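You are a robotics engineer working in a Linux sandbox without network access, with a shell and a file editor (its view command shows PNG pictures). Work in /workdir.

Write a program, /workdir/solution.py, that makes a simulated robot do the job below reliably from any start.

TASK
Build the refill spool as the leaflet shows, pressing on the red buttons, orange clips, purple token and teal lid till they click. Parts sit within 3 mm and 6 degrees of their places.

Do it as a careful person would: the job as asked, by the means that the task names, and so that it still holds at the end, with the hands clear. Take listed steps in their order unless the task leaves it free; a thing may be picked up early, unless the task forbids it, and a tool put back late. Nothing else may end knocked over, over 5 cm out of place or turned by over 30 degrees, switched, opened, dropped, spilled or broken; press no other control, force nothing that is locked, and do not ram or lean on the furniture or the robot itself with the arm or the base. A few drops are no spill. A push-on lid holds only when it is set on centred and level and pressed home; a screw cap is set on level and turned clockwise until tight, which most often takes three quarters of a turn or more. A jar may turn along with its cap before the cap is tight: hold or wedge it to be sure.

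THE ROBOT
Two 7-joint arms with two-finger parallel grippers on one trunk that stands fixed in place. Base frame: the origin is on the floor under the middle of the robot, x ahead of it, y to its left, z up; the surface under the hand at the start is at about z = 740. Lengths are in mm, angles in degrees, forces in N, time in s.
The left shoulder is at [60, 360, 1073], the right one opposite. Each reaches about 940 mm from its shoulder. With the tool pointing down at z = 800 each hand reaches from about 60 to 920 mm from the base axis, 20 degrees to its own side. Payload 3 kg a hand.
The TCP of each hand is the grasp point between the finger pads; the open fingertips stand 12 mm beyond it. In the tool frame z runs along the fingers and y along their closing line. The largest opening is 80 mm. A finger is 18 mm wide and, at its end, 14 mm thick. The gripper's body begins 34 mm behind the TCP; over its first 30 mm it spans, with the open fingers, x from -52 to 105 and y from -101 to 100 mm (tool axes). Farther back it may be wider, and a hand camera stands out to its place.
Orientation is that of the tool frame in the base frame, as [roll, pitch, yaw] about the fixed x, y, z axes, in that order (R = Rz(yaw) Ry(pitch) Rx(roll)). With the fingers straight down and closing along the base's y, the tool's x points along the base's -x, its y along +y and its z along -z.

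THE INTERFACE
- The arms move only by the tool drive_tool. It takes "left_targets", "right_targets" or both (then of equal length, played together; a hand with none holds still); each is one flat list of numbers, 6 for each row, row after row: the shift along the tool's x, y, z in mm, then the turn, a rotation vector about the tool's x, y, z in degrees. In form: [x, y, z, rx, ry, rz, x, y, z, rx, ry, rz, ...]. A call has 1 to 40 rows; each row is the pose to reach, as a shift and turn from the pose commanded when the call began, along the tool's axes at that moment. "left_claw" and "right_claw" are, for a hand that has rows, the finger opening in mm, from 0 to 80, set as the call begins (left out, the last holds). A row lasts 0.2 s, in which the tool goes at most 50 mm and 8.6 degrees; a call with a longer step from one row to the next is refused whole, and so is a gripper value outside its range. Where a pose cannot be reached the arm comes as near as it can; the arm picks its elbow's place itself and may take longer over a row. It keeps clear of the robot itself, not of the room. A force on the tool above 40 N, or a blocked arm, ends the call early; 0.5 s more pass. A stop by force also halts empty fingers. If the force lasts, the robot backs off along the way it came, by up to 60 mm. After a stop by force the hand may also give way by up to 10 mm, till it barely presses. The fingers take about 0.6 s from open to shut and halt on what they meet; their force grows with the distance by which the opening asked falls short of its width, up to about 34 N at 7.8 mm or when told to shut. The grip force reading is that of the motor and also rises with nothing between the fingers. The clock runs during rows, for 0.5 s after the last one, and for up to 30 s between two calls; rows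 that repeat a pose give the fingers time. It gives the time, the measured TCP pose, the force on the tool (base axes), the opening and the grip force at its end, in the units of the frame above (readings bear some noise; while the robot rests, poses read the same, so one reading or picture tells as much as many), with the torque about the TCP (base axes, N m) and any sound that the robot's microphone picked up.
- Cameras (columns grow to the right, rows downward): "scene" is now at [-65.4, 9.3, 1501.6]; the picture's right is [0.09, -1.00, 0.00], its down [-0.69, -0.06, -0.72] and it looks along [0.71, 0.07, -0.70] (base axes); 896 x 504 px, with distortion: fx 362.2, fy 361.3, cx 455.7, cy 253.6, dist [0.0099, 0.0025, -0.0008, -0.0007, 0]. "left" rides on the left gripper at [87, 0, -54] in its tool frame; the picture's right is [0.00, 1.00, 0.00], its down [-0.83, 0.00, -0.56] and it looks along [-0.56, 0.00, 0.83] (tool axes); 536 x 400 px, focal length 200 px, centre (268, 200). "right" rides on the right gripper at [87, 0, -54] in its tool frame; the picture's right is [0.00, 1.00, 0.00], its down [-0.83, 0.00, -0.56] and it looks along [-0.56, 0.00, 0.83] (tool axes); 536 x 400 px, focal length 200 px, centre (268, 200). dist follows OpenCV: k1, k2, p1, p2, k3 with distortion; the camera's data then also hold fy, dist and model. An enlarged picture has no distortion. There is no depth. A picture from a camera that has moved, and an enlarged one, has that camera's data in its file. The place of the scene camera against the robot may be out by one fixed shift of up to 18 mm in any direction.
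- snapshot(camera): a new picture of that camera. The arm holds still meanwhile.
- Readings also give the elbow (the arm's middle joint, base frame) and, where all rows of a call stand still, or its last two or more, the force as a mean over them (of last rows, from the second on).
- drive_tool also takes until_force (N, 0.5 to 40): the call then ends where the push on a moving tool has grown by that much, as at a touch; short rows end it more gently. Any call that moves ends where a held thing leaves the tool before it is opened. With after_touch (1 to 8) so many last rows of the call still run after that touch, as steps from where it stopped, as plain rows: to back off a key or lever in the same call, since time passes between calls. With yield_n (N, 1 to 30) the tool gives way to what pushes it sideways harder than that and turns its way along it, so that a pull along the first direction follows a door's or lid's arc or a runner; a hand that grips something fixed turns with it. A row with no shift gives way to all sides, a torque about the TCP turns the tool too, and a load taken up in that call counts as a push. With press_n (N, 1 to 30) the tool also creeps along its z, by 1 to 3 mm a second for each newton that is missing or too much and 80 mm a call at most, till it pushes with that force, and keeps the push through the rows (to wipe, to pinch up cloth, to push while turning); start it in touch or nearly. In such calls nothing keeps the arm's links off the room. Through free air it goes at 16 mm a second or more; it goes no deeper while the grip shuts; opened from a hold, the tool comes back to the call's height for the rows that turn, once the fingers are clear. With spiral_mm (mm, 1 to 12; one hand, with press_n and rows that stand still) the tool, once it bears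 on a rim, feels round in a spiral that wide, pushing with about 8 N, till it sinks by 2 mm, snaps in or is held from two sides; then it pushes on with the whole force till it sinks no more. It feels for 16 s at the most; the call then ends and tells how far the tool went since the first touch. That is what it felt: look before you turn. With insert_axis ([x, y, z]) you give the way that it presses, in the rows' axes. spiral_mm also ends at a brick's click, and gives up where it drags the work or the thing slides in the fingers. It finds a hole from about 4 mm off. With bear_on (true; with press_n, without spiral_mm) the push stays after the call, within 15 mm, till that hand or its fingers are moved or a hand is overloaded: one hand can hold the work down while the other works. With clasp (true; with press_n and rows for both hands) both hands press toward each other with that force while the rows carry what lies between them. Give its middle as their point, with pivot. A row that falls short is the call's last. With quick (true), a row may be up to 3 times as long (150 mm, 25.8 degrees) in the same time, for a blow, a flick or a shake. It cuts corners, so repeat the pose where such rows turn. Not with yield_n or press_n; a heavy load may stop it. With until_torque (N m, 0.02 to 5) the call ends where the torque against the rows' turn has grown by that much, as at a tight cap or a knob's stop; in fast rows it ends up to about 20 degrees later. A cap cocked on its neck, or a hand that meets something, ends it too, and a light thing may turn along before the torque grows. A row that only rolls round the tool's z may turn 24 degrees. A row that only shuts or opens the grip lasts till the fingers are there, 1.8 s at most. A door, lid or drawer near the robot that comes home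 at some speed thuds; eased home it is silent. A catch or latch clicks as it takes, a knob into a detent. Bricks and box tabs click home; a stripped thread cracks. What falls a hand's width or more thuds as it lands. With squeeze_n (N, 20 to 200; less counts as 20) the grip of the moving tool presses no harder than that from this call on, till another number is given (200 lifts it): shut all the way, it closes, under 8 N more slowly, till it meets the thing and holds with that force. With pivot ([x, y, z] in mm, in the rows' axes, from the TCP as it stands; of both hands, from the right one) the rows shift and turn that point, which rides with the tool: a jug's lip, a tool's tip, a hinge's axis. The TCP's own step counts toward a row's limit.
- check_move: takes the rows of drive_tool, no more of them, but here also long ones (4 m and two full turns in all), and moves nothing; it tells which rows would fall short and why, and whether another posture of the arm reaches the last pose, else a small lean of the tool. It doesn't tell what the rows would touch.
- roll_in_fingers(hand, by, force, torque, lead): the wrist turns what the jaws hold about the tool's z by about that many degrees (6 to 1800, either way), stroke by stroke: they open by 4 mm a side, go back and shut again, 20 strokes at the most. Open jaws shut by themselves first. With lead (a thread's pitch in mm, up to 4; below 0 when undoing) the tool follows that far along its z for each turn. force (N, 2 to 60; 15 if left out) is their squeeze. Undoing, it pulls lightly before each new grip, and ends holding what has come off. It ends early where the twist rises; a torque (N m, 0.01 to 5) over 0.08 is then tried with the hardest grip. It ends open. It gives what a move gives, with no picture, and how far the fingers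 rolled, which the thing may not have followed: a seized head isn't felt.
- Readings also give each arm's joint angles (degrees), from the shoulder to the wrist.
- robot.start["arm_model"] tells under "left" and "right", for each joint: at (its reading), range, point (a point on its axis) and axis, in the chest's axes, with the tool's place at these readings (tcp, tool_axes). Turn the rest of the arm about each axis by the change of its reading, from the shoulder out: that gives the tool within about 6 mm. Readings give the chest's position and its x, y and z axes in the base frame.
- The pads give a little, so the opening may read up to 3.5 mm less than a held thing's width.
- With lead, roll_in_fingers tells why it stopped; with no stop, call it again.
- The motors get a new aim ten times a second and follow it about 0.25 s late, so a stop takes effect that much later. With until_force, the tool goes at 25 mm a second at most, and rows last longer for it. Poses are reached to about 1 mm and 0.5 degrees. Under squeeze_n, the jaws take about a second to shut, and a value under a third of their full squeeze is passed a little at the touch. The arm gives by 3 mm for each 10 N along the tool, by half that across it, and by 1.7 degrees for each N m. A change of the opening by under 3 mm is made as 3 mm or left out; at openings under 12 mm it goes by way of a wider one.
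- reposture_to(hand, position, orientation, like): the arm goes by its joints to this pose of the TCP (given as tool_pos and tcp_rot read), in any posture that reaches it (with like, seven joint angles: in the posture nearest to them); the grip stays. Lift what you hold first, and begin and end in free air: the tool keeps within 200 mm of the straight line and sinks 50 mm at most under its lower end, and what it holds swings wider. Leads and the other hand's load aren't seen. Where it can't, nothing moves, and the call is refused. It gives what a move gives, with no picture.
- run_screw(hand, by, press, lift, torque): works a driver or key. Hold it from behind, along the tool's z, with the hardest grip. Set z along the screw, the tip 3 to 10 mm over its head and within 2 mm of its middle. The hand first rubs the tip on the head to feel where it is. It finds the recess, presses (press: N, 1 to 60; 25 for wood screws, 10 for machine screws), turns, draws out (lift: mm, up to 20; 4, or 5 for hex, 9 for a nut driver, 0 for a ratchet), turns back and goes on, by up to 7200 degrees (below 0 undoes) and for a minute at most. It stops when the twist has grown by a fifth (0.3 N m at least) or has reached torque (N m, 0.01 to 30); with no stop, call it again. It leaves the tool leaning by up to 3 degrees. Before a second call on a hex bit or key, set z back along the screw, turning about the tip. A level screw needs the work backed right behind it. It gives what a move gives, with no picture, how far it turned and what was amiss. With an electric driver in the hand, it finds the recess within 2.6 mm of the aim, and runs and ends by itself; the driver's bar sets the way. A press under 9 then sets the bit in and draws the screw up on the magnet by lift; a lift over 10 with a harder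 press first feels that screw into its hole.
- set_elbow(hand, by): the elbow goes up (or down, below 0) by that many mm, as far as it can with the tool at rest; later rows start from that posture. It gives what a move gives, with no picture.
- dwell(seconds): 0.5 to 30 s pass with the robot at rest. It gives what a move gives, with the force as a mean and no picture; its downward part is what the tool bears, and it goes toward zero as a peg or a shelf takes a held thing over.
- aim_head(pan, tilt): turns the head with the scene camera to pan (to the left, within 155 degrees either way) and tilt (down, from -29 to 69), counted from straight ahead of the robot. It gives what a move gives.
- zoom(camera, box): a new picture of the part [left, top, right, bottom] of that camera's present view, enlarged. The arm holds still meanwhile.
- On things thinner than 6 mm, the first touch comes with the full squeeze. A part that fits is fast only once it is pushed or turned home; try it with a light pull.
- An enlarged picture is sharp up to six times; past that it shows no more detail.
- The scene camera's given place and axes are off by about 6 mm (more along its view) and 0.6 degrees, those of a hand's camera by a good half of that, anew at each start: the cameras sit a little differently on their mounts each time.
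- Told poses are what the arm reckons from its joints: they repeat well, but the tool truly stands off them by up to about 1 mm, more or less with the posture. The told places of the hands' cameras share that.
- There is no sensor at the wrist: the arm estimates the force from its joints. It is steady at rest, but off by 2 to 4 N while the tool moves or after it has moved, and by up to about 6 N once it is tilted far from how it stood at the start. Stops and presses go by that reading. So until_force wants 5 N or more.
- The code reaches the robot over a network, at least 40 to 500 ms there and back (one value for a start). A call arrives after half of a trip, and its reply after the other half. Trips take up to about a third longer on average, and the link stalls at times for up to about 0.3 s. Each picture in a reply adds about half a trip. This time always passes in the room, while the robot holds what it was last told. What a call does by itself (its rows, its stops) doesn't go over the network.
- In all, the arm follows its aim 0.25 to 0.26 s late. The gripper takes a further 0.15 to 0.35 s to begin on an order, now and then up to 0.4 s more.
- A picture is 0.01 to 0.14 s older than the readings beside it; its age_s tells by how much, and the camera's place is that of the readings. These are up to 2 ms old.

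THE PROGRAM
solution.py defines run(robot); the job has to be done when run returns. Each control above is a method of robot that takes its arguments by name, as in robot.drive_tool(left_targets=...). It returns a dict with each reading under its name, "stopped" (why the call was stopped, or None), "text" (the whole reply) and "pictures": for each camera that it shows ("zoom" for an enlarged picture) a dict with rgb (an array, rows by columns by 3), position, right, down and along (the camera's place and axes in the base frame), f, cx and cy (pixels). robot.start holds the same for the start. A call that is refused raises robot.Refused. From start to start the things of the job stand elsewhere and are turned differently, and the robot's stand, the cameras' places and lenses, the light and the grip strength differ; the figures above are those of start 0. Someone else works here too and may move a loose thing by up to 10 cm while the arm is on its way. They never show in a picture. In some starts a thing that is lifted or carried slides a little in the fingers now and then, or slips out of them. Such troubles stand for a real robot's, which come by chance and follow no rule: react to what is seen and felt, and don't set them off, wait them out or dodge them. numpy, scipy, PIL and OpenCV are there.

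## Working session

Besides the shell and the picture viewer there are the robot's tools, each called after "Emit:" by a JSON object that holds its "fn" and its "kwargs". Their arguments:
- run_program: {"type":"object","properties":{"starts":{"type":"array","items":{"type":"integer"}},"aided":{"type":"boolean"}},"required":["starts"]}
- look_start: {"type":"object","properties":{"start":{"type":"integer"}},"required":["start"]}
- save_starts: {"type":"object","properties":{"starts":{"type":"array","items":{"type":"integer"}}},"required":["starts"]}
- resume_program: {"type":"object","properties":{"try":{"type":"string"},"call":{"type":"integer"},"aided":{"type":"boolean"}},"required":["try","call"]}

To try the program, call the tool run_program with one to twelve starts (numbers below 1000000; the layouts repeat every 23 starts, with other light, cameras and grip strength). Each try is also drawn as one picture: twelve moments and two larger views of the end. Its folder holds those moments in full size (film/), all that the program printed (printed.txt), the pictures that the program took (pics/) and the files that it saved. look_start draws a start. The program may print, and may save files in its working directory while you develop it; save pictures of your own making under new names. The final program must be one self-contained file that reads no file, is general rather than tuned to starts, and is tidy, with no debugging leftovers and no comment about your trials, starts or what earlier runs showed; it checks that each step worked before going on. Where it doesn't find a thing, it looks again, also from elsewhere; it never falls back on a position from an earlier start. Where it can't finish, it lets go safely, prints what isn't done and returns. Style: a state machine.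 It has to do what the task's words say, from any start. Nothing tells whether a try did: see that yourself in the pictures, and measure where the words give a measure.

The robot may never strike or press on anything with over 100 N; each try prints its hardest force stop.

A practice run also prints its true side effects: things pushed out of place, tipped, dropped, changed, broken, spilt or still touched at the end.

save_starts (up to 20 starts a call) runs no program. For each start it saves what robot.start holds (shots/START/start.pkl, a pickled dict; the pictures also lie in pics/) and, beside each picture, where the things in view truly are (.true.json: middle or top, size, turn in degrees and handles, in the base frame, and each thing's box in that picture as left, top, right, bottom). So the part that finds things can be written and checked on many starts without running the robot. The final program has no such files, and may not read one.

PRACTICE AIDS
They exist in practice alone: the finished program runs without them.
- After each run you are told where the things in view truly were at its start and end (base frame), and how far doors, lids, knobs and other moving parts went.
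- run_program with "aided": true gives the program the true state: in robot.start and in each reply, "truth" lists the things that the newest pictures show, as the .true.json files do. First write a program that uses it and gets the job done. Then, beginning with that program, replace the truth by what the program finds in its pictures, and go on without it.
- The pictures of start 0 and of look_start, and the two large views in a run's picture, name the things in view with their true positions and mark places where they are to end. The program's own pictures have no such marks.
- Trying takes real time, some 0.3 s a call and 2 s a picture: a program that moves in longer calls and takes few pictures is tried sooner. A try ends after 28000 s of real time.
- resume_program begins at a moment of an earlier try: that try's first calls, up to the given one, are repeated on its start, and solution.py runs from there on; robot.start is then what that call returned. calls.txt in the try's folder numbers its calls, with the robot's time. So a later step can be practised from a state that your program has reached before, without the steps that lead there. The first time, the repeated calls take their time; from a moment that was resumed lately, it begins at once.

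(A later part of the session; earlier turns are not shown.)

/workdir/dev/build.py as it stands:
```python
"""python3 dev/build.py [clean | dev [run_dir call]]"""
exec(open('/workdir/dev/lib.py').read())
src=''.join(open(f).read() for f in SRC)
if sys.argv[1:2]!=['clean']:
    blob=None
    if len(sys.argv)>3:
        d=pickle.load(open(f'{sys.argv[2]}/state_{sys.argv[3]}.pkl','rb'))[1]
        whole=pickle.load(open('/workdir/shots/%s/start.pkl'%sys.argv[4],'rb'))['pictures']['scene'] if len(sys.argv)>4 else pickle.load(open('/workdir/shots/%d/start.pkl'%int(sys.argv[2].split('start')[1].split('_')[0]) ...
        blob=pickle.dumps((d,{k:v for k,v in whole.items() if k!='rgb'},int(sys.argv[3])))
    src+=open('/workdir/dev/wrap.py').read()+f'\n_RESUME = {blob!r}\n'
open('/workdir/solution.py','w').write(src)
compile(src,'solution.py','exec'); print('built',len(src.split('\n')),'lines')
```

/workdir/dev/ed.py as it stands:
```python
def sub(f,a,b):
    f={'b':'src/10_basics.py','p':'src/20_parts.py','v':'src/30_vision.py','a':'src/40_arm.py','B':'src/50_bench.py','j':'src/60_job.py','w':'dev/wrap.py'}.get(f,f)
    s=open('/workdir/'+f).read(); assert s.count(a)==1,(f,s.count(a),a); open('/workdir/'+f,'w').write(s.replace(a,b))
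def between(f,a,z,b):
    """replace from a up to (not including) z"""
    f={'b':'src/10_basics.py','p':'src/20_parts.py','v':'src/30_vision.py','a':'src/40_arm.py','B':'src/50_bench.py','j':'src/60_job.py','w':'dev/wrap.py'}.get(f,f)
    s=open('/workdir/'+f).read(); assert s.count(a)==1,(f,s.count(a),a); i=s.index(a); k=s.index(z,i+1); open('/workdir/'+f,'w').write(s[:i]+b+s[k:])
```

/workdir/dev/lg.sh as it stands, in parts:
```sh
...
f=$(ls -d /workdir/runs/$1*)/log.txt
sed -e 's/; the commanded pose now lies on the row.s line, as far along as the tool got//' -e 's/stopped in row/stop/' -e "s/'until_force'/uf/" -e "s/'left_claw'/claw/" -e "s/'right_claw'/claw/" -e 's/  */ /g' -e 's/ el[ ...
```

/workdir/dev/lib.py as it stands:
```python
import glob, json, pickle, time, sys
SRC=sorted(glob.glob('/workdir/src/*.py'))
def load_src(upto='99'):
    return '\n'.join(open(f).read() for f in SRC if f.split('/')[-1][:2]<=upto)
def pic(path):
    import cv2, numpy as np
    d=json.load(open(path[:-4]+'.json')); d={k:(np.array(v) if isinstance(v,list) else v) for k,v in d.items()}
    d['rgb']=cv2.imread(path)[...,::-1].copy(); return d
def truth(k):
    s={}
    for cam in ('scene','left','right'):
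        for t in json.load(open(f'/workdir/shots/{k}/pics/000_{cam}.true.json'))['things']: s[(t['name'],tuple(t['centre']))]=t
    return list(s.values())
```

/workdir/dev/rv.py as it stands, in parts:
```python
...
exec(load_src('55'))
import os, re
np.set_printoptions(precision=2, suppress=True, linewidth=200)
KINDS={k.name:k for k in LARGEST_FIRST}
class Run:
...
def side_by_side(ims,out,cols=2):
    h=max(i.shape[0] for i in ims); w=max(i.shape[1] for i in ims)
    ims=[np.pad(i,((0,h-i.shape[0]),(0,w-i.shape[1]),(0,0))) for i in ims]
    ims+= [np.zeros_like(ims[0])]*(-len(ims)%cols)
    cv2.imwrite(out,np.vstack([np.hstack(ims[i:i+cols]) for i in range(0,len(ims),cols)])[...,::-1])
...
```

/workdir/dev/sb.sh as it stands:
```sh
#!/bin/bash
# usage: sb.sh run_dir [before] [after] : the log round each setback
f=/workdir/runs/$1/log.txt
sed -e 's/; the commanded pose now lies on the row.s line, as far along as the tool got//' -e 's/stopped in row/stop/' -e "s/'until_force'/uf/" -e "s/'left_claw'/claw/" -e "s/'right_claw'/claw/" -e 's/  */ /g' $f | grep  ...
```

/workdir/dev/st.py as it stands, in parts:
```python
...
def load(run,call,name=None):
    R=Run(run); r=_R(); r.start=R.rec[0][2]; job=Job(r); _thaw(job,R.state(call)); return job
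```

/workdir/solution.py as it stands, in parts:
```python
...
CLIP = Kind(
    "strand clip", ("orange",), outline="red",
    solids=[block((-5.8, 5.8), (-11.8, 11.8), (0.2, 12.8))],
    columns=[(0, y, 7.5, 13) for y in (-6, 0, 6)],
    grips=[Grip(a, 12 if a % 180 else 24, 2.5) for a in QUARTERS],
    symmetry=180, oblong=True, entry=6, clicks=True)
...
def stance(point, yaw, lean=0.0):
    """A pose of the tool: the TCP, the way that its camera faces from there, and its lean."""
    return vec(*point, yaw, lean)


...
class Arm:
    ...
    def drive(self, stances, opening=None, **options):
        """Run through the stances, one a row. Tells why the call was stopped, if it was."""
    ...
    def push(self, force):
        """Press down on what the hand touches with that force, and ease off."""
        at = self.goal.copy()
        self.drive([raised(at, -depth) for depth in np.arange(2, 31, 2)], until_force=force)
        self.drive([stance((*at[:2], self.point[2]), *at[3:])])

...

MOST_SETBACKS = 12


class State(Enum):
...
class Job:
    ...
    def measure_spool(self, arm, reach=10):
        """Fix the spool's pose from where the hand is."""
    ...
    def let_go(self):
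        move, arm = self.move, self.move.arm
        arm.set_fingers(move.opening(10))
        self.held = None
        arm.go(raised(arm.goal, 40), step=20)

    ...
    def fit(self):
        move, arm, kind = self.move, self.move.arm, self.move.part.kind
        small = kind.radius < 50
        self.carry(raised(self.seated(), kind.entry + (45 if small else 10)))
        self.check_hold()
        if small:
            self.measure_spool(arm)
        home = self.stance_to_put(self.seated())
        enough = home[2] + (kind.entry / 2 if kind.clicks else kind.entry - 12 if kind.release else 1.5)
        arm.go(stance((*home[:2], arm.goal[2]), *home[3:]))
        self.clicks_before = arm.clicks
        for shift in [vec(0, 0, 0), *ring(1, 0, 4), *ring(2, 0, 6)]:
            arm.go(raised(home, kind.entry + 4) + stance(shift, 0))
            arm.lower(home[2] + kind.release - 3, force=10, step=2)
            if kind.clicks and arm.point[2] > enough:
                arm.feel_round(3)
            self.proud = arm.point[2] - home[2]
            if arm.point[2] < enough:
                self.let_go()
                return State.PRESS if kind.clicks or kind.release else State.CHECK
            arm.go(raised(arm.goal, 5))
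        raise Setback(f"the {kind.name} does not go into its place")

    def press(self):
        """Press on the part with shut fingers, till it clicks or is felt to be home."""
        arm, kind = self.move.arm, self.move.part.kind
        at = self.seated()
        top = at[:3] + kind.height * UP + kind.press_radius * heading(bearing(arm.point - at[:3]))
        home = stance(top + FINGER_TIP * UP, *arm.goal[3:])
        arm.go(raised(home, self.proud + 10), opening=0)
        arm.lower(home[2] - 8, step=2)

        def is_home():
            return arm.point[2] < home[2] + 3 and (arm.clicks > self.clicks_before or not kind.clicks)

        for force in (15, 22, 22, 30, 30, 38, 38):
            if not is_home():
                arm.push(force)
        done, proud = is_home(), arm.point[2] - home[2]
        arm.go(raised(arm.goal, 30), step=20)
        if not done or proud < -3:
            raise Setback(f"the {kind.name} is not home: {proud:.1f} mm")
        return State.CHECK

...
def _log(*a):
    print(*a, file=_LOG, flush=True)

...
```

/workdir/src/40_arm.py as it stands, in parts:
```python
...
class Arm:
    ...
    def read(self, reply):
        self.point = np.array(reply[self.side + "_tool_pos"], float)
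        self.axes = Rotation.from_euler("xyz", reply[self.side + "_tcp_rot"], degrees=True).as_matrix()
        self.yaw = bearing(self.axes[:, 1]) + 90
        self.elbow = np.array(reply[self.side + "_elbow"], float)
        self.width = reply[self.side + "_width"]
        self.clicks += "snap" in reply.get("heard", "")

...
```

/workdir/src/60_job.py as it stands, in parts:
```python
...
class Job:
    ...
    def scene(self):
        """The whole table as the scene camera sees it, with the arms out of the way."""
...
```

View /tmp/o.png

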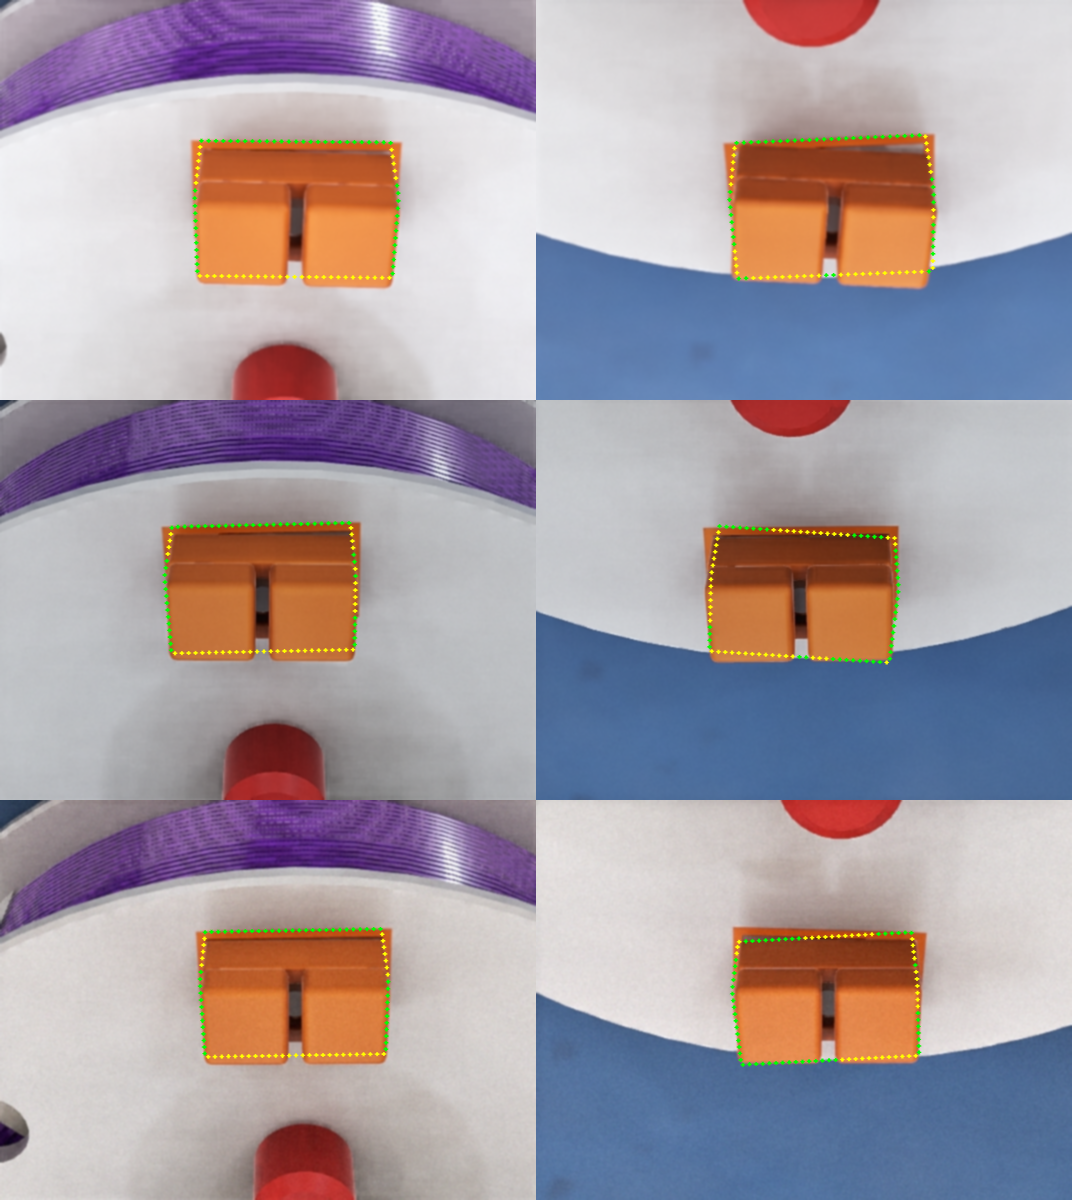

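```bash
cd /workdir; cat > dev/mv.py <<'E'
import sys,re,glob,numpy as np
for d in sys.argv[1:]:
  for f in sorted(glob.glob(f'/workdir/runs/{d}*/log.txt')):
    st=''; out=[]
    for l in open(f):
        if l.startswith('=='): st=l.split()[1]; n=l.split()[-1][:4]
        m=re.match(r'\s+locate: spool q([\d.]+) \[(.*)\] d \[(.*)\]',l)
        if m and st=='check':
            dd=np.array(m.group(3).split(),float)
            out.append(f" | {n} {np.hypot(dd[0],dd[1]):.1f},{dd[3]:.1f}")
    print(f.split('/')[-2][4:],''.join(out))
E
python3 dev/mv.py 018 019 020; python3 - <<'E'
exec(open('/workdir/dev/rv.py').read())
R=Run('020_start11')
for n in range(526,538):
    name,k,r=R.rec[n]
    print(n,name,{a:b for a,b in k.items() if 'targets' not in a}, r['right_tool_pos'],r['right_tcp_rot'],r['right_contact_force'],r['right_ft_torque'],r['right_width'])
    if 'right_targets' in k: print('     ',np.array(k['right_targets']).reshape(-1,6)[[0,-1]].ravel())
E
```

```text
start0  | stav 0.6,-0.1 | stav 1.5,-0.7 | stav 0.3,-0.3 | stav 1.0,1.0 | coil 0.3,0.0 | flan 0.9,0.1 | butt 2.8,-1.7 | butt 0.4,-0.1 | butt 0.8,-0.0 | butt 0.5,-0.0 | slee 0.1,0.0 | cart 0.5,-0.0 | lid 1.2,-0.0 | toke 0.5,0.3 | clip 0.5,0.9 | clip 0.5,-0.3
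start1  | stav 0.7,-0.2 | stav 1.0,-0.6 | stav 0.6,0.1 | stav 2.0,-0.8 | coil 0.2,-0.1 | flan 0.6,-0.1 | butt 0.6,-0.0 | butt 0.3,0.0 | butt 0.9,0.0 | butt 0.7,0.0 | slee 0.5,0.2 | cart 0.9,-0.2 | lid 0.1,0.1 | toke 0.3,0.0 | clip 3.7,-0.3 | clip 0.4,-0.1
start5  | stav 0.6,-0.1 | stav 0.4,0.1 | stav 0.7,-0.0 | stav 0.7,-0.1 | coil 0.5,0.1 | flan 0.5,-0.1 | butt 0.9,-0.8 | butt 0.6,-0.0 | butt 0.6,0.0 | butt 0.8,0.6 | slee 0.9,-0.0 | cart 0.8,0.1 | lid 0.8,-0.1 | toke 0.2,-0.6 | clip 0.6,0.0 | clip 0.4,0.5
start6  | stav 0.3,-0.0 | stav 0.7,-0.1 | stav 1.2,0.4 | stav 0.9,-0.3 | coil 0.7,0.0 | flan 0.9,0.2 | butt 0.5,0.0 | butt 0.4,-0.0 | butt 0.4,-0.0 | butt 0.2,0.0 | slee 0.3,-0.2 | cart 0.6,-0.0 | lid 0.6,0.0 | toke 0.4,0.1 | clip 0.3,0.4 | clip 0.7,-0.2
start10  | stav 0.7,-0.1 | stav 0.4,-0.3 | stav 0.5,-0.3 | stav 0.8,0.5 | coil 0.4,-0.1 | flan 0.6,0.4 | butt 0.4,0.0 | butt 4.0,-2.8 | butt 0.1,0.0 | butt 1.4,0.6 | slee 0.3,0.0
start11 
start2  | stav 0.4,-0.2 | stav 0.8,-0.4 | stav 0.7,-0.3 | stav 0.2,0.0 | coil 1.1,-0.0 | flan 0.7,0.0 | butt 0.3,-0.0 | butt 0.3,-0.1 | butt 0.2,0.1 | butt 0.1,0.0 | slee 0.1,-0.0 | cart 0.2,0.0 | lid 0.4,0.2 | toke 0.4,-0.1 | clip 0.7,1.4 | clip 0.0,-0.4
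start3  | stav 0.6,-0.1 | stav 0.4,-0.3 | stav 0.6,0.2 | stav 0.4,-0.4 | coil 0.1,-0.0 | flan 0.5,-0.2 | butt 2.3,1.5 | butt 0.6,-0.0 | butt 1.0,-0.1 | butt 0.3,0.0 | slee 0.1,-0.2 | cart 1.3,-0.7 | lid 0.5,-0.1 | toke 2.1,0.4 | clip 0.5,0.0 | clip 0.5,0.3
start4  | stav 0.5,0.0 | stav 0.4,0.1 | stav 0.2,-0.1 | stav 0.3,-0.0 | coil 0.2,0.0 | flan 0.6,0.2 | butt 1.1,0.0 | butt 0.9,-0.1 | butt 0.8,0.0 | butt 2.5,0.6 | slee 0.3,0.0
start6  | stav 0.1,-0.0 | stav 0.5,-0.4 | stav 0.2,-0.2 | stav 0.3,0.3 | coil 0.6,-0.0 | flan 0.2,0.2 | butt 0.1,0.0 | butt 0.3,-0.1 | butt 2.0,-0.4 | butt 1.4,0.5 | slee 0.3,0.1 | cart 0.6,-0.3 | lid 0.9,-0.1 | toke 0.5,0.0 | clip 0.4,-0.0 | clip 0.3,-0.0
start7  | stav 0.4,-0.4 | stav 0.6,-0.4 | stav 0.3,-0.1 | stav 0.3,0.0 | coil 0.6,-0.1 | flan 0.9,-0.2 | butt 0.3,0.1 | butt 0.1,0.0 | butt 0.3,0.0 | butt 1.7,0.1 | slee 0.1,-0.0
start8  | stav 0.3,-0.0 | stav 0.8,-0.0 | stav 1.3,0.5 | stav 0.4,0.1 | coil 0.3,-0.0 | flan 0.7,0.0 | butt 2.2,1.3 | butt 0.5,0.1 | butt 1.9,1.3 | butt 0.2,0.0 | slee 0.5,0.0 | cart 0.5,0.0 | lid 0.4,0.0 | toke 0.3,0.0 | clip 1.3,0.5 | clip 1.0,-0.5
start9  | stav 0.6,0.1 | stav 0.7,-0.5 | stav 0.5,0.4 | stav 0.7,0.4 | coil 0.4,-0.0 | flan 0.6,-0.5 | butt 0.7,-0.2 | butt 1.3,-0.6 | butt 3.1,1.7 | butt 0.2,-0.0 | slee 0.6,0.2 | cart 0.3,0.0 | lid 0.2,-0.0 | toke 0.6,-0.5 | clip 0.2,0.1 | clip 0.8,-0.2
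start10  | stav 1.1,-0.2 | stav 0.6,-0.1 | stav 0.8,-0.4 | stav 0.6,0.5 | coil 0.5,-0.0 | flan 0.7,0.1 | butt 0.2,-0.0 | butt 1.6,-0.5 | butt 0.6,-0.1 | butt 0.4,-0.0 | slee 0.2,0.0 | cart 0.2,-0.0 | lid 0.6,0.1 | toke 0.7,-0.5 | clip 0.6,-0.0 | clip 0.6,0.6
start11  | stav 0.7,-0.7 | stav 1.2,-0.3 | stav 0.8,-0.3 | stav 1.2,-0.5 | coil 0.7,0.1 | flan 1.2,-0.1 | butt 0.1,0.0 | butt 0.3,0.1 | butt 0.2,0.1 | butt 0.2,0.0 | slee 0.3,-0.1 | cart 0.1,-0.0 | lid 0.8,0.1 | toke 0.2,-0.3 | clip 0.4,-0.3 | clip 1.3,3.0
start23  | stav 0.4,-0.3 | stav 0.3,-0.2 | stav 0.2,0.3 | stav 0.4,-0.2 | coil 0.2,0.0 | flan 0.8,0.1 | butt 0.1,-0.0 | butt 0.5,0.1 | butt 0.3,-0.0 | butt 0.2,0.1 | slee 0.0,0.0 | cart 0.1,-0.0 | lid 0.1,-0.1 | toke 0.2,-0.1 | clip 0.4,1.1 | clip 0.6,-0.0
start24  | stav 1.2,0.0 | stav 0.5,0.0 | stav 0.1,0.2 | stav 0.4,-0.1 | coil 0.3,-0.1 | flan 1.3,-0.2 | butt 0.5,0.1 | butt 0.0,0.1 | butt 0.2,0.0 | butt 2.5,0.9 | slee 0.3,0.0 | cart 0.2,-0.1 | lid 0.7,-0.0 | toke 1.0,1.1 | clip 0.3,-0.9 | clip 1.0,-1.1
start26  | stav 1.0,-0.4 | stav 0.8,0.3 | stav 0.9,-1.6 | stav 1.7,-0.4 | coil 1.4,0.0 | flan 0.5,-0.3 | butt 3.9,2.6 | butt 0.5,-0.3 | butt 0.3,0.0 | butt 0.1,-0.0 | slee 0.9,-0.7 | cart 0.2,-0.0
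start28  | stav 0.3,-0.0 | stav 0.4,-0.3 | stav 0.6,0.2 | stav 0.2,0.2 | coil 0.1,0.1 | flan 0.8,0.1 | butt 0.4,0.0 | butt 0.2,-0.0 | butt 0.2,0.1 | butt 0.3,-0.0 | slee 0.3,0.0 | cart 1.0,-0.1 | lid 0.3,-0.1 | toke 0.1,-0.1 | clip 0.5,1.3 | clip 1.0,-0.6
start4  | stav 0.8,-0.1 | stav 0.5,-0.1 | stav 0.9,0.4 | stav 1.0,0.1 | coil 0.5,-0.1 | flan 0.9,-0.2 | butt 0.3,0.0 | butt 0.5,-0.1 | butt 1.2,-0.3 | butt 0.2,0.1 | slee 0.4,0.0 | cart 0.5,0.0 | lid 0.7,-0.1 | toke 0.1,0.4 | clip 0.5,1.1 | clip 0.8,-1.8
start7  | stav 0.5,-0.1 | stav 0.7,-0.3 | stav 0.4,0.2 | stav 1.2,0.2 | coil 0.7,-0.1 | flan 0.9,0.2 | butt 0.4,0.2 | butt 0.2,-0.0 | butt 0.2,0.0 | butt 0.4,0.1 | slee 0.1,-0.0 | cart 0.1,0.0 | lid 0.3,-0.2 | toke 0.3,0.2 | clip 0.3,-0.5 | clip 2.8,0.6
526 drive_tool {} [701.7, 105.6, 859.4] [179.9, 0.1, -84.4] [0.8, -1.1, -0.7] [0.13, 0.05, -0.15] 23.2
      [ 0.01  0.41  0.05  0.01  0.01 -0.01  0.02  0.82  0.09  0.01  0.01  0.  ]
527 drive_tool {} [701.8, 105.3, 818.1] [179.9, 0.1, -84.4] [-0.3, 0.3, -1.1] [0.03, -0.16, -0.03] 23.2
      [ 0.02  0.01 20.53  0.01  0.01 -0.03  0.05  0.02 41.06  0.01  0.01 -0.03]
528 drive_tool {'until_force': 10} [702.0, 105.5, 808.6] [180.0, 0.1, -84.4] [1.3, -1.2, 4.3] [0.05, 0.14, -0.14] 23.2
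      [-0.05  0.05  1.85  0.01  0.01 -0.03 -0.05  0.04 12.97  0.01  0.01 -0.03]
529 drive_tool {'right_claw': 34.0} [701.9, 105.5, 808.7] [179.9, 0.1, -84.4] [2.2, -0.9, -1.4] [0.13, 0.11, -0.12] 34.4
      [0. 0. 0. 0. 0. 0. 0. 0. 0. 0. 0. 0.]
530 drive_tool {} [701.3, 104.9, 845.5] [179.9, 0.1, -84.4] [0.6, -1.0, -0.7] [0.15, -0.05, 0.07] 34.4
      [  0.   0. -10.   0.   0.   0.   0.   0. -40.   0.   0.   0.]
531 drive_tool {'right_claw': 0.0} [702.0, 105.0, 829.1] [179.9, 0.1, -83.9] [0.1, -1.2, -1.1] [0.19, -0.3, -0.06] 0.0
      [ 0.07 -0.06  7.99  0.01  0.01 -0.03  0.13 -0.12 15.99  0.01  0.01 -0.03]
532 drive_tool {'until_force': 8} [702.4, 105.9, 820.4] [179.9, 0.1, -83.9] [0.5, -1.1, -0.2] [0.15, -0.18, -0.03] 0.0
      [-0.06  0.1   1.83  0.01  0.01  0.02 -0.06  0.09 18.34  0.01  0.01  0.02]
533 drive_tool {'until_force': 8} [702.1, 105.8, 820.4] [179.9, 0.1, -83.9] [-0.6, -0.5, -0.2] [0.25, -0.17, -0.04] 0.0
      [0.  0.  1.9 0.  0.  0.  0.  0.  9.5 0.  0.  0. ]
534 drive_tool {'until_force': 15} [702.5, 105.7, 819.2] [179.9, 0.0, -83.9] [-0.6, -1.5, -0.1] [0.28, -0.25, -0.16] 0.0
      [ 0.  0.  2.  0.  0.  0.  0.  0. 30.  0.  0.  0.]
535 drive_tool {} [701.5, 105.6, 819.2] [179.9, 0.1, -83.9] [-0.5, -0.7, -1.8] [0.23, -0.26, -0.02] 0.0
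      [0. 0. 0. 0. 0. 0. 0. 0. 0. 0. 0. 0.]
536 drive_tool {} [701.7, 105.3, 848.7] [179.9, 0.1, -83.9] [0.9, 0.1, -1.4] [0.0, -0.31, -0.21] 0.0
      [  0.    0.   -7.5   0.    0.    0.    0.    0.  -30.    0.    0.    0. ]
537 drive_tool {'right_claw': 80.0} [698.4, 103.0, 882.0] [-180.0, 0.1, -84.0] [-0.1, -0.4, -1.2] [0.13, -0.21, 0.07] 80.0
      [  1.02   1.74 -16.42   0.01   0.01   0.02   2.03   3.48 -32.85   0.01   0.01   0.02]
```

```bash
cd /workdir; for s in 7 24 23 4; do echo "--- $s"; P=spiral W=330 dev/sb.sh 020_start$s 2 0 | tail -n 11 | sed -e 's/el[0-9]* //' ; done
```

```text
--- 7
 #480 t791 r n7 {uf: 10} [664.4 16.2 812.2] yaw-110.2 F [ 1.1 -0.8 0.8] w 23.0 stop 7 (right hand): FORCE
 #481 t792 r n4 {uf: 10} [664.2 16.1 811.6] yaw-110.2 F [ 0.8 -1.8 0.5] w 23.0 stop 4 (right hand): FORCE
 #482 t794 r n1 {'press_n': 10, 'spiral_mm': 3} [664. 15.8 806.9] yaw-110.1 F [-0.6 -2.1 1.3] w 23.0 the right tool went since the first touch: [-0.6, -0.1, -0.8] heard: snap stop 1 (right hand): it sank and bears again, or is held from two sides; the commanded pose is now the measured one
--
 #511 t835 r n7 {uf: 10} [759. -19.8 814. ] yaw-64.7 F [-1.3 -2.2 1. ] w 23.8 stop 6 (right hand): FORCE
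 #512 t837 r n5 {uf: 10} [758.9 -19.9 813.7] yaw-64.7 F [-1. -2.4 1. ] w 23.8 stop 5 (right hand): FORCE
 #513 t840 r n1 {'press_n': 10, 'spiral_mm': 3} [758.4 -20.9 808.5] yaw-64.7 F [-0.1 -1.1 2. ] w 23.8 the right tool went since the first touch: [-0.4, -0.8, -5.0] stop 1 (right hand): it sank and bears again, or is held from two sides; the commanded pose is now the measured one
--
 #545 t887 r n7 {uf: 10} [696.9 112.2 813. ] yaw-65.2 F [-2. -0.5 2.5] w 23.8 stop 6 (right hand): FORCE
 #546 t889 r n5 {uf: 10} [696.9 112.5 812.2] yaw-65.2 F [-1. -1.1 1.7] w 23.8 stop 5 (right hand): FORCE
 #547 t896 r n1 {'press_n': 10, 'spiral_mm': 3} [695.2 107.9 808.2] yaw-65.0 F [-0.6 -1.7 1.4] w 23.8 the right tool went since the first touch: [-2.0, -4.6, 0.4] stop 1 (right hand): it sank and bears again, or is held from two sides; the commanded pose is now the measured one
--- 24
 #361 t642 l n8 {uf: 10} [729.9 110.4 816.6] yaw-151.8 F [ 0.3 -1.4 0.3] w 14.2 stop 6 (left hand): FORCE
 #362 t643 l n5 {uf: 10} [729.6 109.7 815.9] yaw-151.8 F [-0.7 -1.1 -0.5] w 14.2 stop 5 (left hand): FORCE
 #363 t649 l n1 {'press_n': 10, 'spiral_mm': 3} [726.5 111.3 811.5] yaw-151.7 F [ 0.2 -0.6 -0.6] w 14.2 the left tool went since the first touch: [-3.4, 1.4, -4.6] stop 1 (left hand): it sank and bears again, or is held from two sides; the commanded pose is now the measured one
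--
 #511 t904 r n7 {uf: 10} [634.5 55.9 815.4] yaw-119.6 F [-1. -0.9 -0.8] w 23.1 stop 6 (right hand): FORCE
 #512 t906 r n5 {uf: 10} [634.4 55.9 815.2] yaw-119.6 F [ 0. -0.3 -0.1] w 23.1 stop 4 (right hand): FORCE
 #513 t909 r n1 {'press_n': 10, 'spiral_mm': 3} [632.7 55.2 809.4] yaw-119.6 F [-1. -0.7 1.2] w 23.1 the right tool went since the first touch: [-1.4, -0.7, -5.7] heard: snap stop 1 (right hand): it sank and bears again, or is held from two sides; the commanded pose is now the measured one
--
 #553 t974 r n7 {uf: 10} [732.3 27.5 816.5] yaw-58.8 F [ 0.1 -1.4 0.4] w 23.7 stop 7 (right hand): FORCE
 #554 t975 r n5 {uf: 10} [732.2 27.5 816.4] yaw-58.8 F [ 0. -1.3 0.4] w 23.7 stop 5 (right hand): FORCE
 #555 t980 r n1 {'press_n': 10, 'spiral_mm': 3} [730.8 26.1 810.8] yaw-58.8 F [-0.1 -0.8 1.8] w 23.7 the right tool went since the first touch: [-1.7, -1.5, -4.9] stop 1 (right hand): it sank and bears again, or is held from two sides; the commanded pose is now the measured one
--- 23
 #290 t528 r n8 {uf: 10} [691.5 28.4 816.4] yaw-156.6 F [ 0.5 -0.7 0.8] w 13.9 stop 6 (right hand): FORCE
 #291 t530 r n6 {uf: 10} [691.5 28.4 816.4] yaw-156.6 F [ 1.8 1.2 -0.7] w 13.9 stop 5 (right hand): FORCE
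 #292 t534 r n1 {'press_n': 10, 'spiral_mm': 3} [690.1 27.9 810.3] yaw-156.6 F [ 0.7 -0.2 2.4] w 13.9 the right tool went since the first touch: [-1.6, -0.3, -5.8] stop 1 (right hand): it sank and bears again, or is held from two sides; the commanded pose is now the measured one
--
 #355 t636 l n8 {uf: 10} [762.8 60. 815.6] yaw-156.5 F [-0.5 0.7 0.3] w 13.9 stop 7 (left hand): FORCE
 #356 t637 l n6 {uf: 10} [762.7 60. 815.4] yaw-156.5 F [-1.1 0.2 1.5] w 13.9 stop 5 (left hand): FORCE
 #357 t641 l n1 {'press_n': 10, 'spiral_mm': 3} [762.1 60.8 810.6] yaw-156.5 F [0.2 0.4 2.3] w 13.9 the left tool went since the first touch: [-0.9, 0.7, -5.3] stop 1 (left hand): it sank and bears again, or is held from two sides; the commanded pose is now the measured one
--
 #502 t888 r n7 {uf: 10} [664. 16.3 814.5] yaw-111.2 F [-0.3 1.1 -1.4] w 23.0 stop 7 (right hand): FORCE
 #503 t890 r n5 {uf: 10} [663.9 16.3 814. ] yaw-111.2 F [-0.1 0. 0.2] w 23.0 stop 5 (right hand): FORCE
 #504 t892 r n1 {'press_n': 10, 'spiral_mm': 3} [663.5 16.4 809.2] yaw-111.1 F [ 1. -0.5 0.5] w 23.0 the right tool went since the first touch: [-0.5, -0.3, -0.6] heard: snap stop 1 (right hand): it sank and bears again, or is held from two sides; the commanded pose is now the measured one
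--- 4
 #376 t690 l n8 {uf: 10} [746.1 59.4 815.4] yaw-160.4 F [-0.3 0.3 -0.6] w 14.0 stop 8 (left hand): FORCE
 #377 t692 l n5 {uf: 10} [746.1 59.4 815.4] yaw-160.4 F [ 0. 0.7 -0.5] w 14.0 stop 5 (left hand): FORCE
 #378 t694 l n1 {'press_n': 10, 'spiral_mm': 3} [745.3 60. 810.4] yaw-160.4 F [ 1.6 -0.6 -1.2] w 14.0 the left tool went since the first touch: [-0.6, 0.5, -5.1] stop 1 (left hand): it sank and bears again, or is held from two sides; the commanded pose is now the measured one
--
 #511 t925 r n7 {uf: 10} [645.4 21.9 814.3] yaw-114.8 F [ 1. -0.8 1.1] w 23.0 stop 6 (right hand): FORCE
 #512 t927 r n5 {uf: 10} [645.3 21.9 813.9] yaw-114.8 F [ 1. -0.6 1.1] w 23.0 stop 4 (right hand): FORCE
 #513 t929 r n1 {'press_n': 10, 'spiral_mm': 3} [644.8 21.8 809. ] yaw-114.8 F [0.4 0. 1. ] w 23.0 the right tool went since the first touch: [-0.3, -0.3, -0.9] heard: snap stop 1 (right hand): it sank and bears again, or is held from two sides; the commanded pose is now the measured one
```

```bash
cd /workdir; cat > /tmp/a.py <<'E'
exec(open('/workdir/dev/rv.py').read())
ims=[]
R=Run('020_start11')
for n in (425,426,455,456,480,481,482,495,508,525,538):
    if R.rec[n][0]=='zoom' and R.rec[n][1]['camera']!='scene':
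        ims.append(pic(R.files[n])['rgb']); print(n)
side_by_side(ims[-4:],'/tmp/o.png',2)
E
python3 /tmp/a.py
```

```text
495
508
525
538
```

View /tmp/o.png

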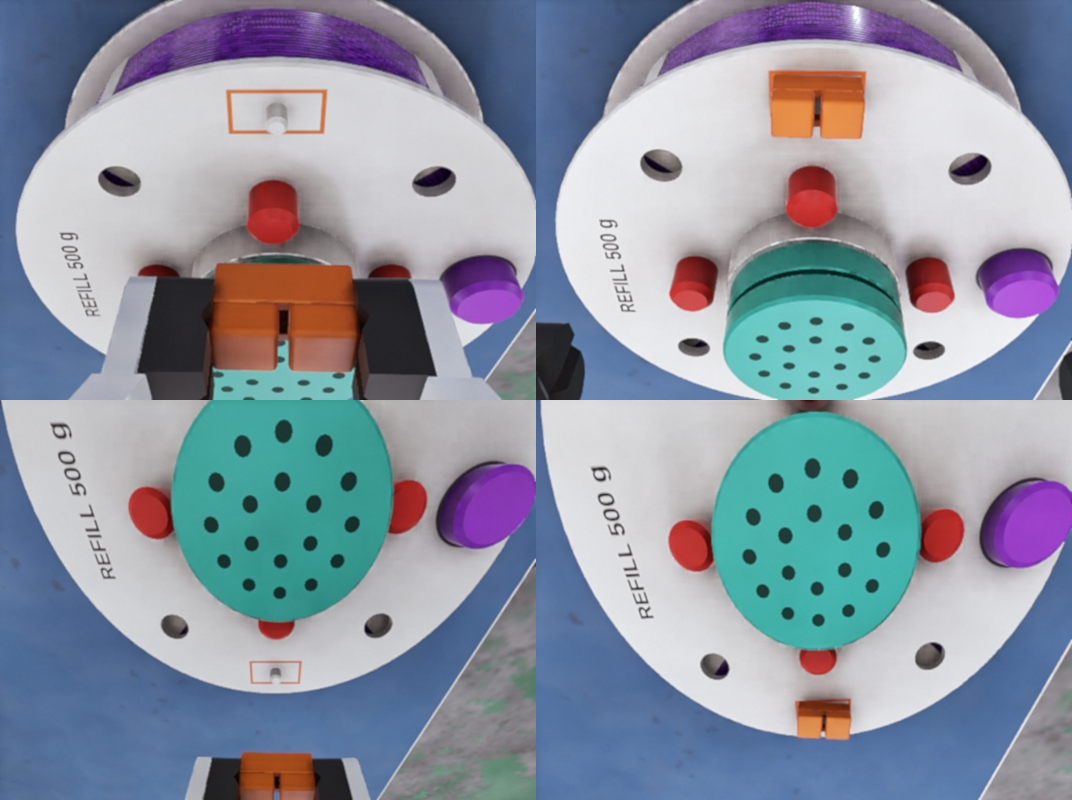

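```bash
cd /workdir; python3 - <<'E'
import json,glob
d=json.load(open(sorted(glob.glob('shots/0/pics/*scene.true.json')+glob.glob('shots/0/*scene.true.json')+glob.glob('shots/0/**/*scene*.true.json',recursive=True))[0]))
print(json.dumps(d)[:1500])
E
cat dev/lib.py; grep -c "left the tool" runs/01[6-9]*/log.txt runs/020*/log.txt | grep -v ":0"; grep -h -B3 "left the tool" runs/01[6-9]*/log.txt runs/020*/log.txt | grep -v SETB | grep "route\|left the tool" | cut -c1-150
```

```text
{"time_s": 0.0, "things": [{"name": "post flange", "centre": [796.0, 93.0, 771.0], "size": [176.0, 176.0, 62.0], "yaw": -66.0, "tilt": 0, "foot_top_z": [740.0, 802.0], "box": [425, 211, 481, 254]}, {"name": "hub stave", "centre": [725.0, 250.0, 763.0], "size": [21.0, 56.0, 46.0], "yaw": -71.0, "tilt": 0, "foot_top_z": [740.0, 786.0], "box": [394, 230, 404, 253]}, {"name": "hub stave", "centre": [658.0, 315.0, 763.0], "size": [21.0, 56.0, 46.0], "yaw": -89.0, "tilt": 0, "foot_top_z": [740.0, 786.0], "box": [366, 243, 377, 267]}, {"name": "hub stave", "centre": [637.0, 256.0, 763.0], "size": [21.0, 56.0, 46.0], "yaw": -97.0, "tilt": 0, "foot_top_z": [740.0, 786.0], "box": [384, 250, 396, 274]}, {"name": "hub stave", "centre": [689.0, 406.0, 763.0], "size": [21.0, 56.0, 46.0], "yaw": -74.0, "tilt": 0, "foot_top_z": [740.0, 786.0], "box": [339, 234, 349, 258]}, {"name": "refill coil", "centre": [877.0, 329.0, 762.0], "size": [156.0, 156.0, 44.0], "yaw": -92.0, "tilt": 0, "foot_top_z": [740.0, 784.0], "box": [363, 220, 403, 230]}, {"name": "collar flange", "centre": [768.0, -144.0, 748.0], "size": [176.0, 176.0, 16.0], "yaw": -79.0, "tilt": 0, "foot_top_z": [740.0, 756.0], "box": [501, 226, 560, 266]}, {"name": "drier sleeve", "centre": [697.0, 506.0, 771.0], "size": [56.0, 56.0, 62.0], "yaw": -104.0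, "tilt": 0, "foot_top_z": [740.0, 802.0], "box": [298, 226, 322, 254]}, {"name": "silica gel cartridge", "centre": [753.0, 347.0, 766.0], "size": [43.0, 43.0, 53.0], "yaw": -80.0, "ti
import glob, json, pickle, time, sys
SRC=sorted(glob.glob('/workdir/src/*.py'))
def load_src(upto='99'):
    return '\n'.join(open(f).read() for f in SRC if f.split('/')[-1][:2]<=upto)
def pic(path):
    import cv2, numpy as np
    d=json.load(open(path[:-4]+'.json')); d={k:(np.array(v) if isinstance(v,list) else v) for k,v in d.items()}
    d['rgb']=cv2.imread(path)[...,::-1].copy(); return d
def truth(k):
    s={}
    for cam in ('scene','left','right'):
        for t in json.load(open(f'/workdir/shots/{k}/pics/000_{cam}.true.json'))['things']: s[(t['name'],tuple(t['centre']))]=t
    return list(s.values())
runs/018_start5/log.txt:1
runs/018_start6/log.txt:3
runs/020_start24/log.txt:4
runs/020_start26/log.txt:6
    #435 t649 r n14  [ 786.4 -159.   877.8] yaw-105.7 F [-0.2  0.7  0.4] w 0.0 el1212 heard: thud stopped in row 5 (right hand): the held thing left t
    #361 t581 l n6  [812.8 404.9 791.9] yaw0.0 F [ 0.8  1.2 -2.2] w 0.0 el1183 stopped in row 6 (left hand): the held thing left the tool; the command
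    #399 t642 l n14  [779.9 187.4 917.4] yaw149.8 F [ 0.4  1.3 -0.8] w 0.0 el1257 heard: thud stopped in row 9 (left hand): the held thing left the to
    #504 t798 r n5  [ 748.5 -286.3  855.2] yaw-120.0 F [ 0.6 -0.4 -0.4] w 0.0 el1261 stopped in row 5 (right hand): the held thing left the tool; the 
  route: lift [ 15.  22.  35.  55.  69.  69.  86. 107. 107.] len 160 of 160 
    #234 t435 r n10  [633.1 -16.5 816.7] yaw-141.5 F [-0.5 -1.5 -0.3] w 0.0 el1259 stopped in row 4 (right hand): the held thing left the tool; the co
  route: lift [15. 15. 15. 15. 15. 15. 15. 15. 15.] len 94 of 94 
    #414 t736 l n7  [796.8 509.2 793.1] yaw30.0 F [-1.1  0.4 -1. ] w 31.5 el1208 stopped in row 6 (left hand): the held thing left the tool; the comma
  route: lift [ 23.  62.  62.  31.  62.  48.  29.  77. 107.] len 436 of 399 
    #63 t121 l n5  [678.4 437.3 799.1] yaw165.5 F [ 1.2 -1.5  0.3] w 0.0 el1276 stopped in row 5 (left hand): the held thing left the tool; the comman
  route: lift [ 15.  15.  15.  15.  15.  31.  69.  82. 111.] len 463 of 463 
    #362 t591 l n20  [777.7 362.4 822.6] yaw150.7 F [ 1.1 -1.3  0.3] w 0.0 el1224 stopped in row 6 (left hand): the held thing left the tool; the comm
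  route: lift [ 15.  15.  15.  15.  16.  61.  69.  91. 121.] len 363 of 328 
    #465 t764 r n17  [730.1  61.8 878.4] yaw-103.6 F [ 0.1  0.  -0.1] w 17.6 el1152 stopped in row 17 (right hand): the held thing left the tool; the 
```

```bash
cd /workdir; python3 - <<'E'
exec(open('dev/ed.py').read())
sub('dev/build.py',"open('/workdir/solution.py','w')","import os\nif os.environ.get('X'): src+=open(os.environ['X']).read()\nopen('/workdir/solution.py','w')")
sub('j',"kind.entry + (45 if small else 10)","kind.entry + (18 if small else 10)")
sub('j',"""            if arm.point[2] < enough:
                self.let_go()
""","""            if arm.point[2] < enough:
                for force in PUSHES[:4]:
                    if kind.clicks and arm.clicks == self.clicks_before:
                        arm.push(force)
                self.let_go()
""")
sub('j',"for force in (15, 22, 22, 30, 30, 38, 38):","for force in PUSHES:")
sub('j',"MOST_SETBACKS = 12\n","MOST_SETBACKS = 12\nPUSHES = (15, 22, 22, 30, 30, 38, 38)       # newtons, in the order in which they are tried\n")
E
cat > dev/x_twist.py <<'E'

_let_go = Job.let_go
def _lg(job):
    m = job.move
    if m.part.kind is CLIP and m.seat and len(job.bench.seats) == 1:
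        a = m.arm
        for k in range(1, 4):
            a.drive([a.goal + stance((0, 0, 0), 4)]); _log("twisted", a.yaw)
        job.measure_spool(a)
    _let_go(job)
Job.let_go = _lg
E
grep "== survey" runs/020_start11/log.txt | tail -9; X=dev/x_twist.py python3 dev/build.py dev runs/020_start11 $(grep "== survey" runs/020_start11/log.txt | tail -4 | head -1 | sed 's/.*#\([0-9]*\).*/\1/')
```

```text
== survey #333 t601 lock button
== survey #356 t641 drier sleeve
== survey #374 t676 silica gel cartridge
== survey #401 t724 silica gel cartridge
== survey #420 t759 vented lid
== survey #450 t808 vented lid
== survey #479 t854 purple token
== survey #509 t900 strand clip
== survey #539 t948 strand clip
built 1548 lines
```

```bash
cd /workdir; X=dev/x_twist.py python3 dev/build.py dev runs/020_start11 356; head -3 runs/020_start11/calls.txt; grep -n "^356\|^ *356" runs/020_start11/calls.txt | head
```

```text
built 1548 lines
1 2.7 s drive_tool
2 6.1 s drive_tool
3 6.3 s zoom
356:356 641.8 s zoom
```

Emit:
{"fn": "resume_program", "kwargs": {"try": "020_start11", "call": 356}}

```text
start 11: the program ran to its end; ended at 959 s after 191 calls; force stops 0; side effects: none; picture: runs/021_start11/film.png
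truly, at the start (base frame, mm): post flange middle [764.0, 91.0, 771.0], turned -112.0 degrees; hub stave middle [614.0, 254.0, 763.0], turned -112.0 degrees; hub stave middle [596.0, 314.0, 763.0], turned -84.0 degrees; hub stave middle [722.0, 444.0, 763.0], turned -88.0 degrees; hub stave middle [649.0, 361.0, 763.0], turned -93.0 degrees; refill coil middle [787.0, 329.0, 762.0], turned -96.0 degrees; collar flange middle [803.0, -144.0, 748.0], turned -85.0 degrees; drier sleeve middle [731.0, 508.0, 771.0], turned -117.0 degrees; silica gel cartridge middle [936.0, 502.0, 766.0], turned -116.0 degrees; lock button middle [593.0, 132.0, 746.0], turned -97.0 degrees; lock button middle [591.0, 72.0, 746.0], turned -68.0 degrees; lock button middle [595.0, -10.0, 746.0], turned -115.0 degrees; lock button middle [621.0, -144.0, 746.0], turned -120.0 degrees; vented lid middle [897.0, -326.0, 746.0], turned -70.0 degrees; strand clip middle [586.0, -227.0, 746.0], turned -115.0 degrees; strand clip middle [673.0, -199.0, 746.0], turned -113.0 degrees
truly, at the end (base frame, mm): post flange middle [723.0, 35.0, 771.0], turned -74.0 degrees; hub stave middle [687.0, 25.0, 767.0], turned -165.0 degrees; hub stave middle [733.0, -1.0, 767.0], turned -76.0 degrees; hub stave middle [758.0, 45.0, 767.0], turned 16.0 degrees; hub stave middle [713.0, 70.0, 767.0], turned 105.0 degrees; refill coil middle [722.0, 34.0, 766.0], turned -75.0 degrees; collar flange middle [723.0, 36.0, 798.0], turned -73.0 degrees; drier sleeve middle [722.0, 36.0, 785.0], turned -117.0 degrees; silica gel cartridge middle [722.0, 36.0, 784.0], turned -117.0 degrees; lock button middle [712.0, 74.0, 801.0], turned -127.0 degrees; lock button middle [761.0, 46.0, 801.0], turned -22.0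 degrees; lock button middle [684.0, 24.0, 801.0], turned -130.0 degrees; lock button middle [734.0, -3.0, 801.0], turned -105.0 degrees; vented lid middle [722.0, 36.0, 819.0], turned -74.0 degrees; strand clip middle [702.0, 106.0, 801.0], turned -74.0 degrees; strand clip middle [744.0, -34.0, 801.0], turned -74.0 degrees
fitted 16 of 16
```

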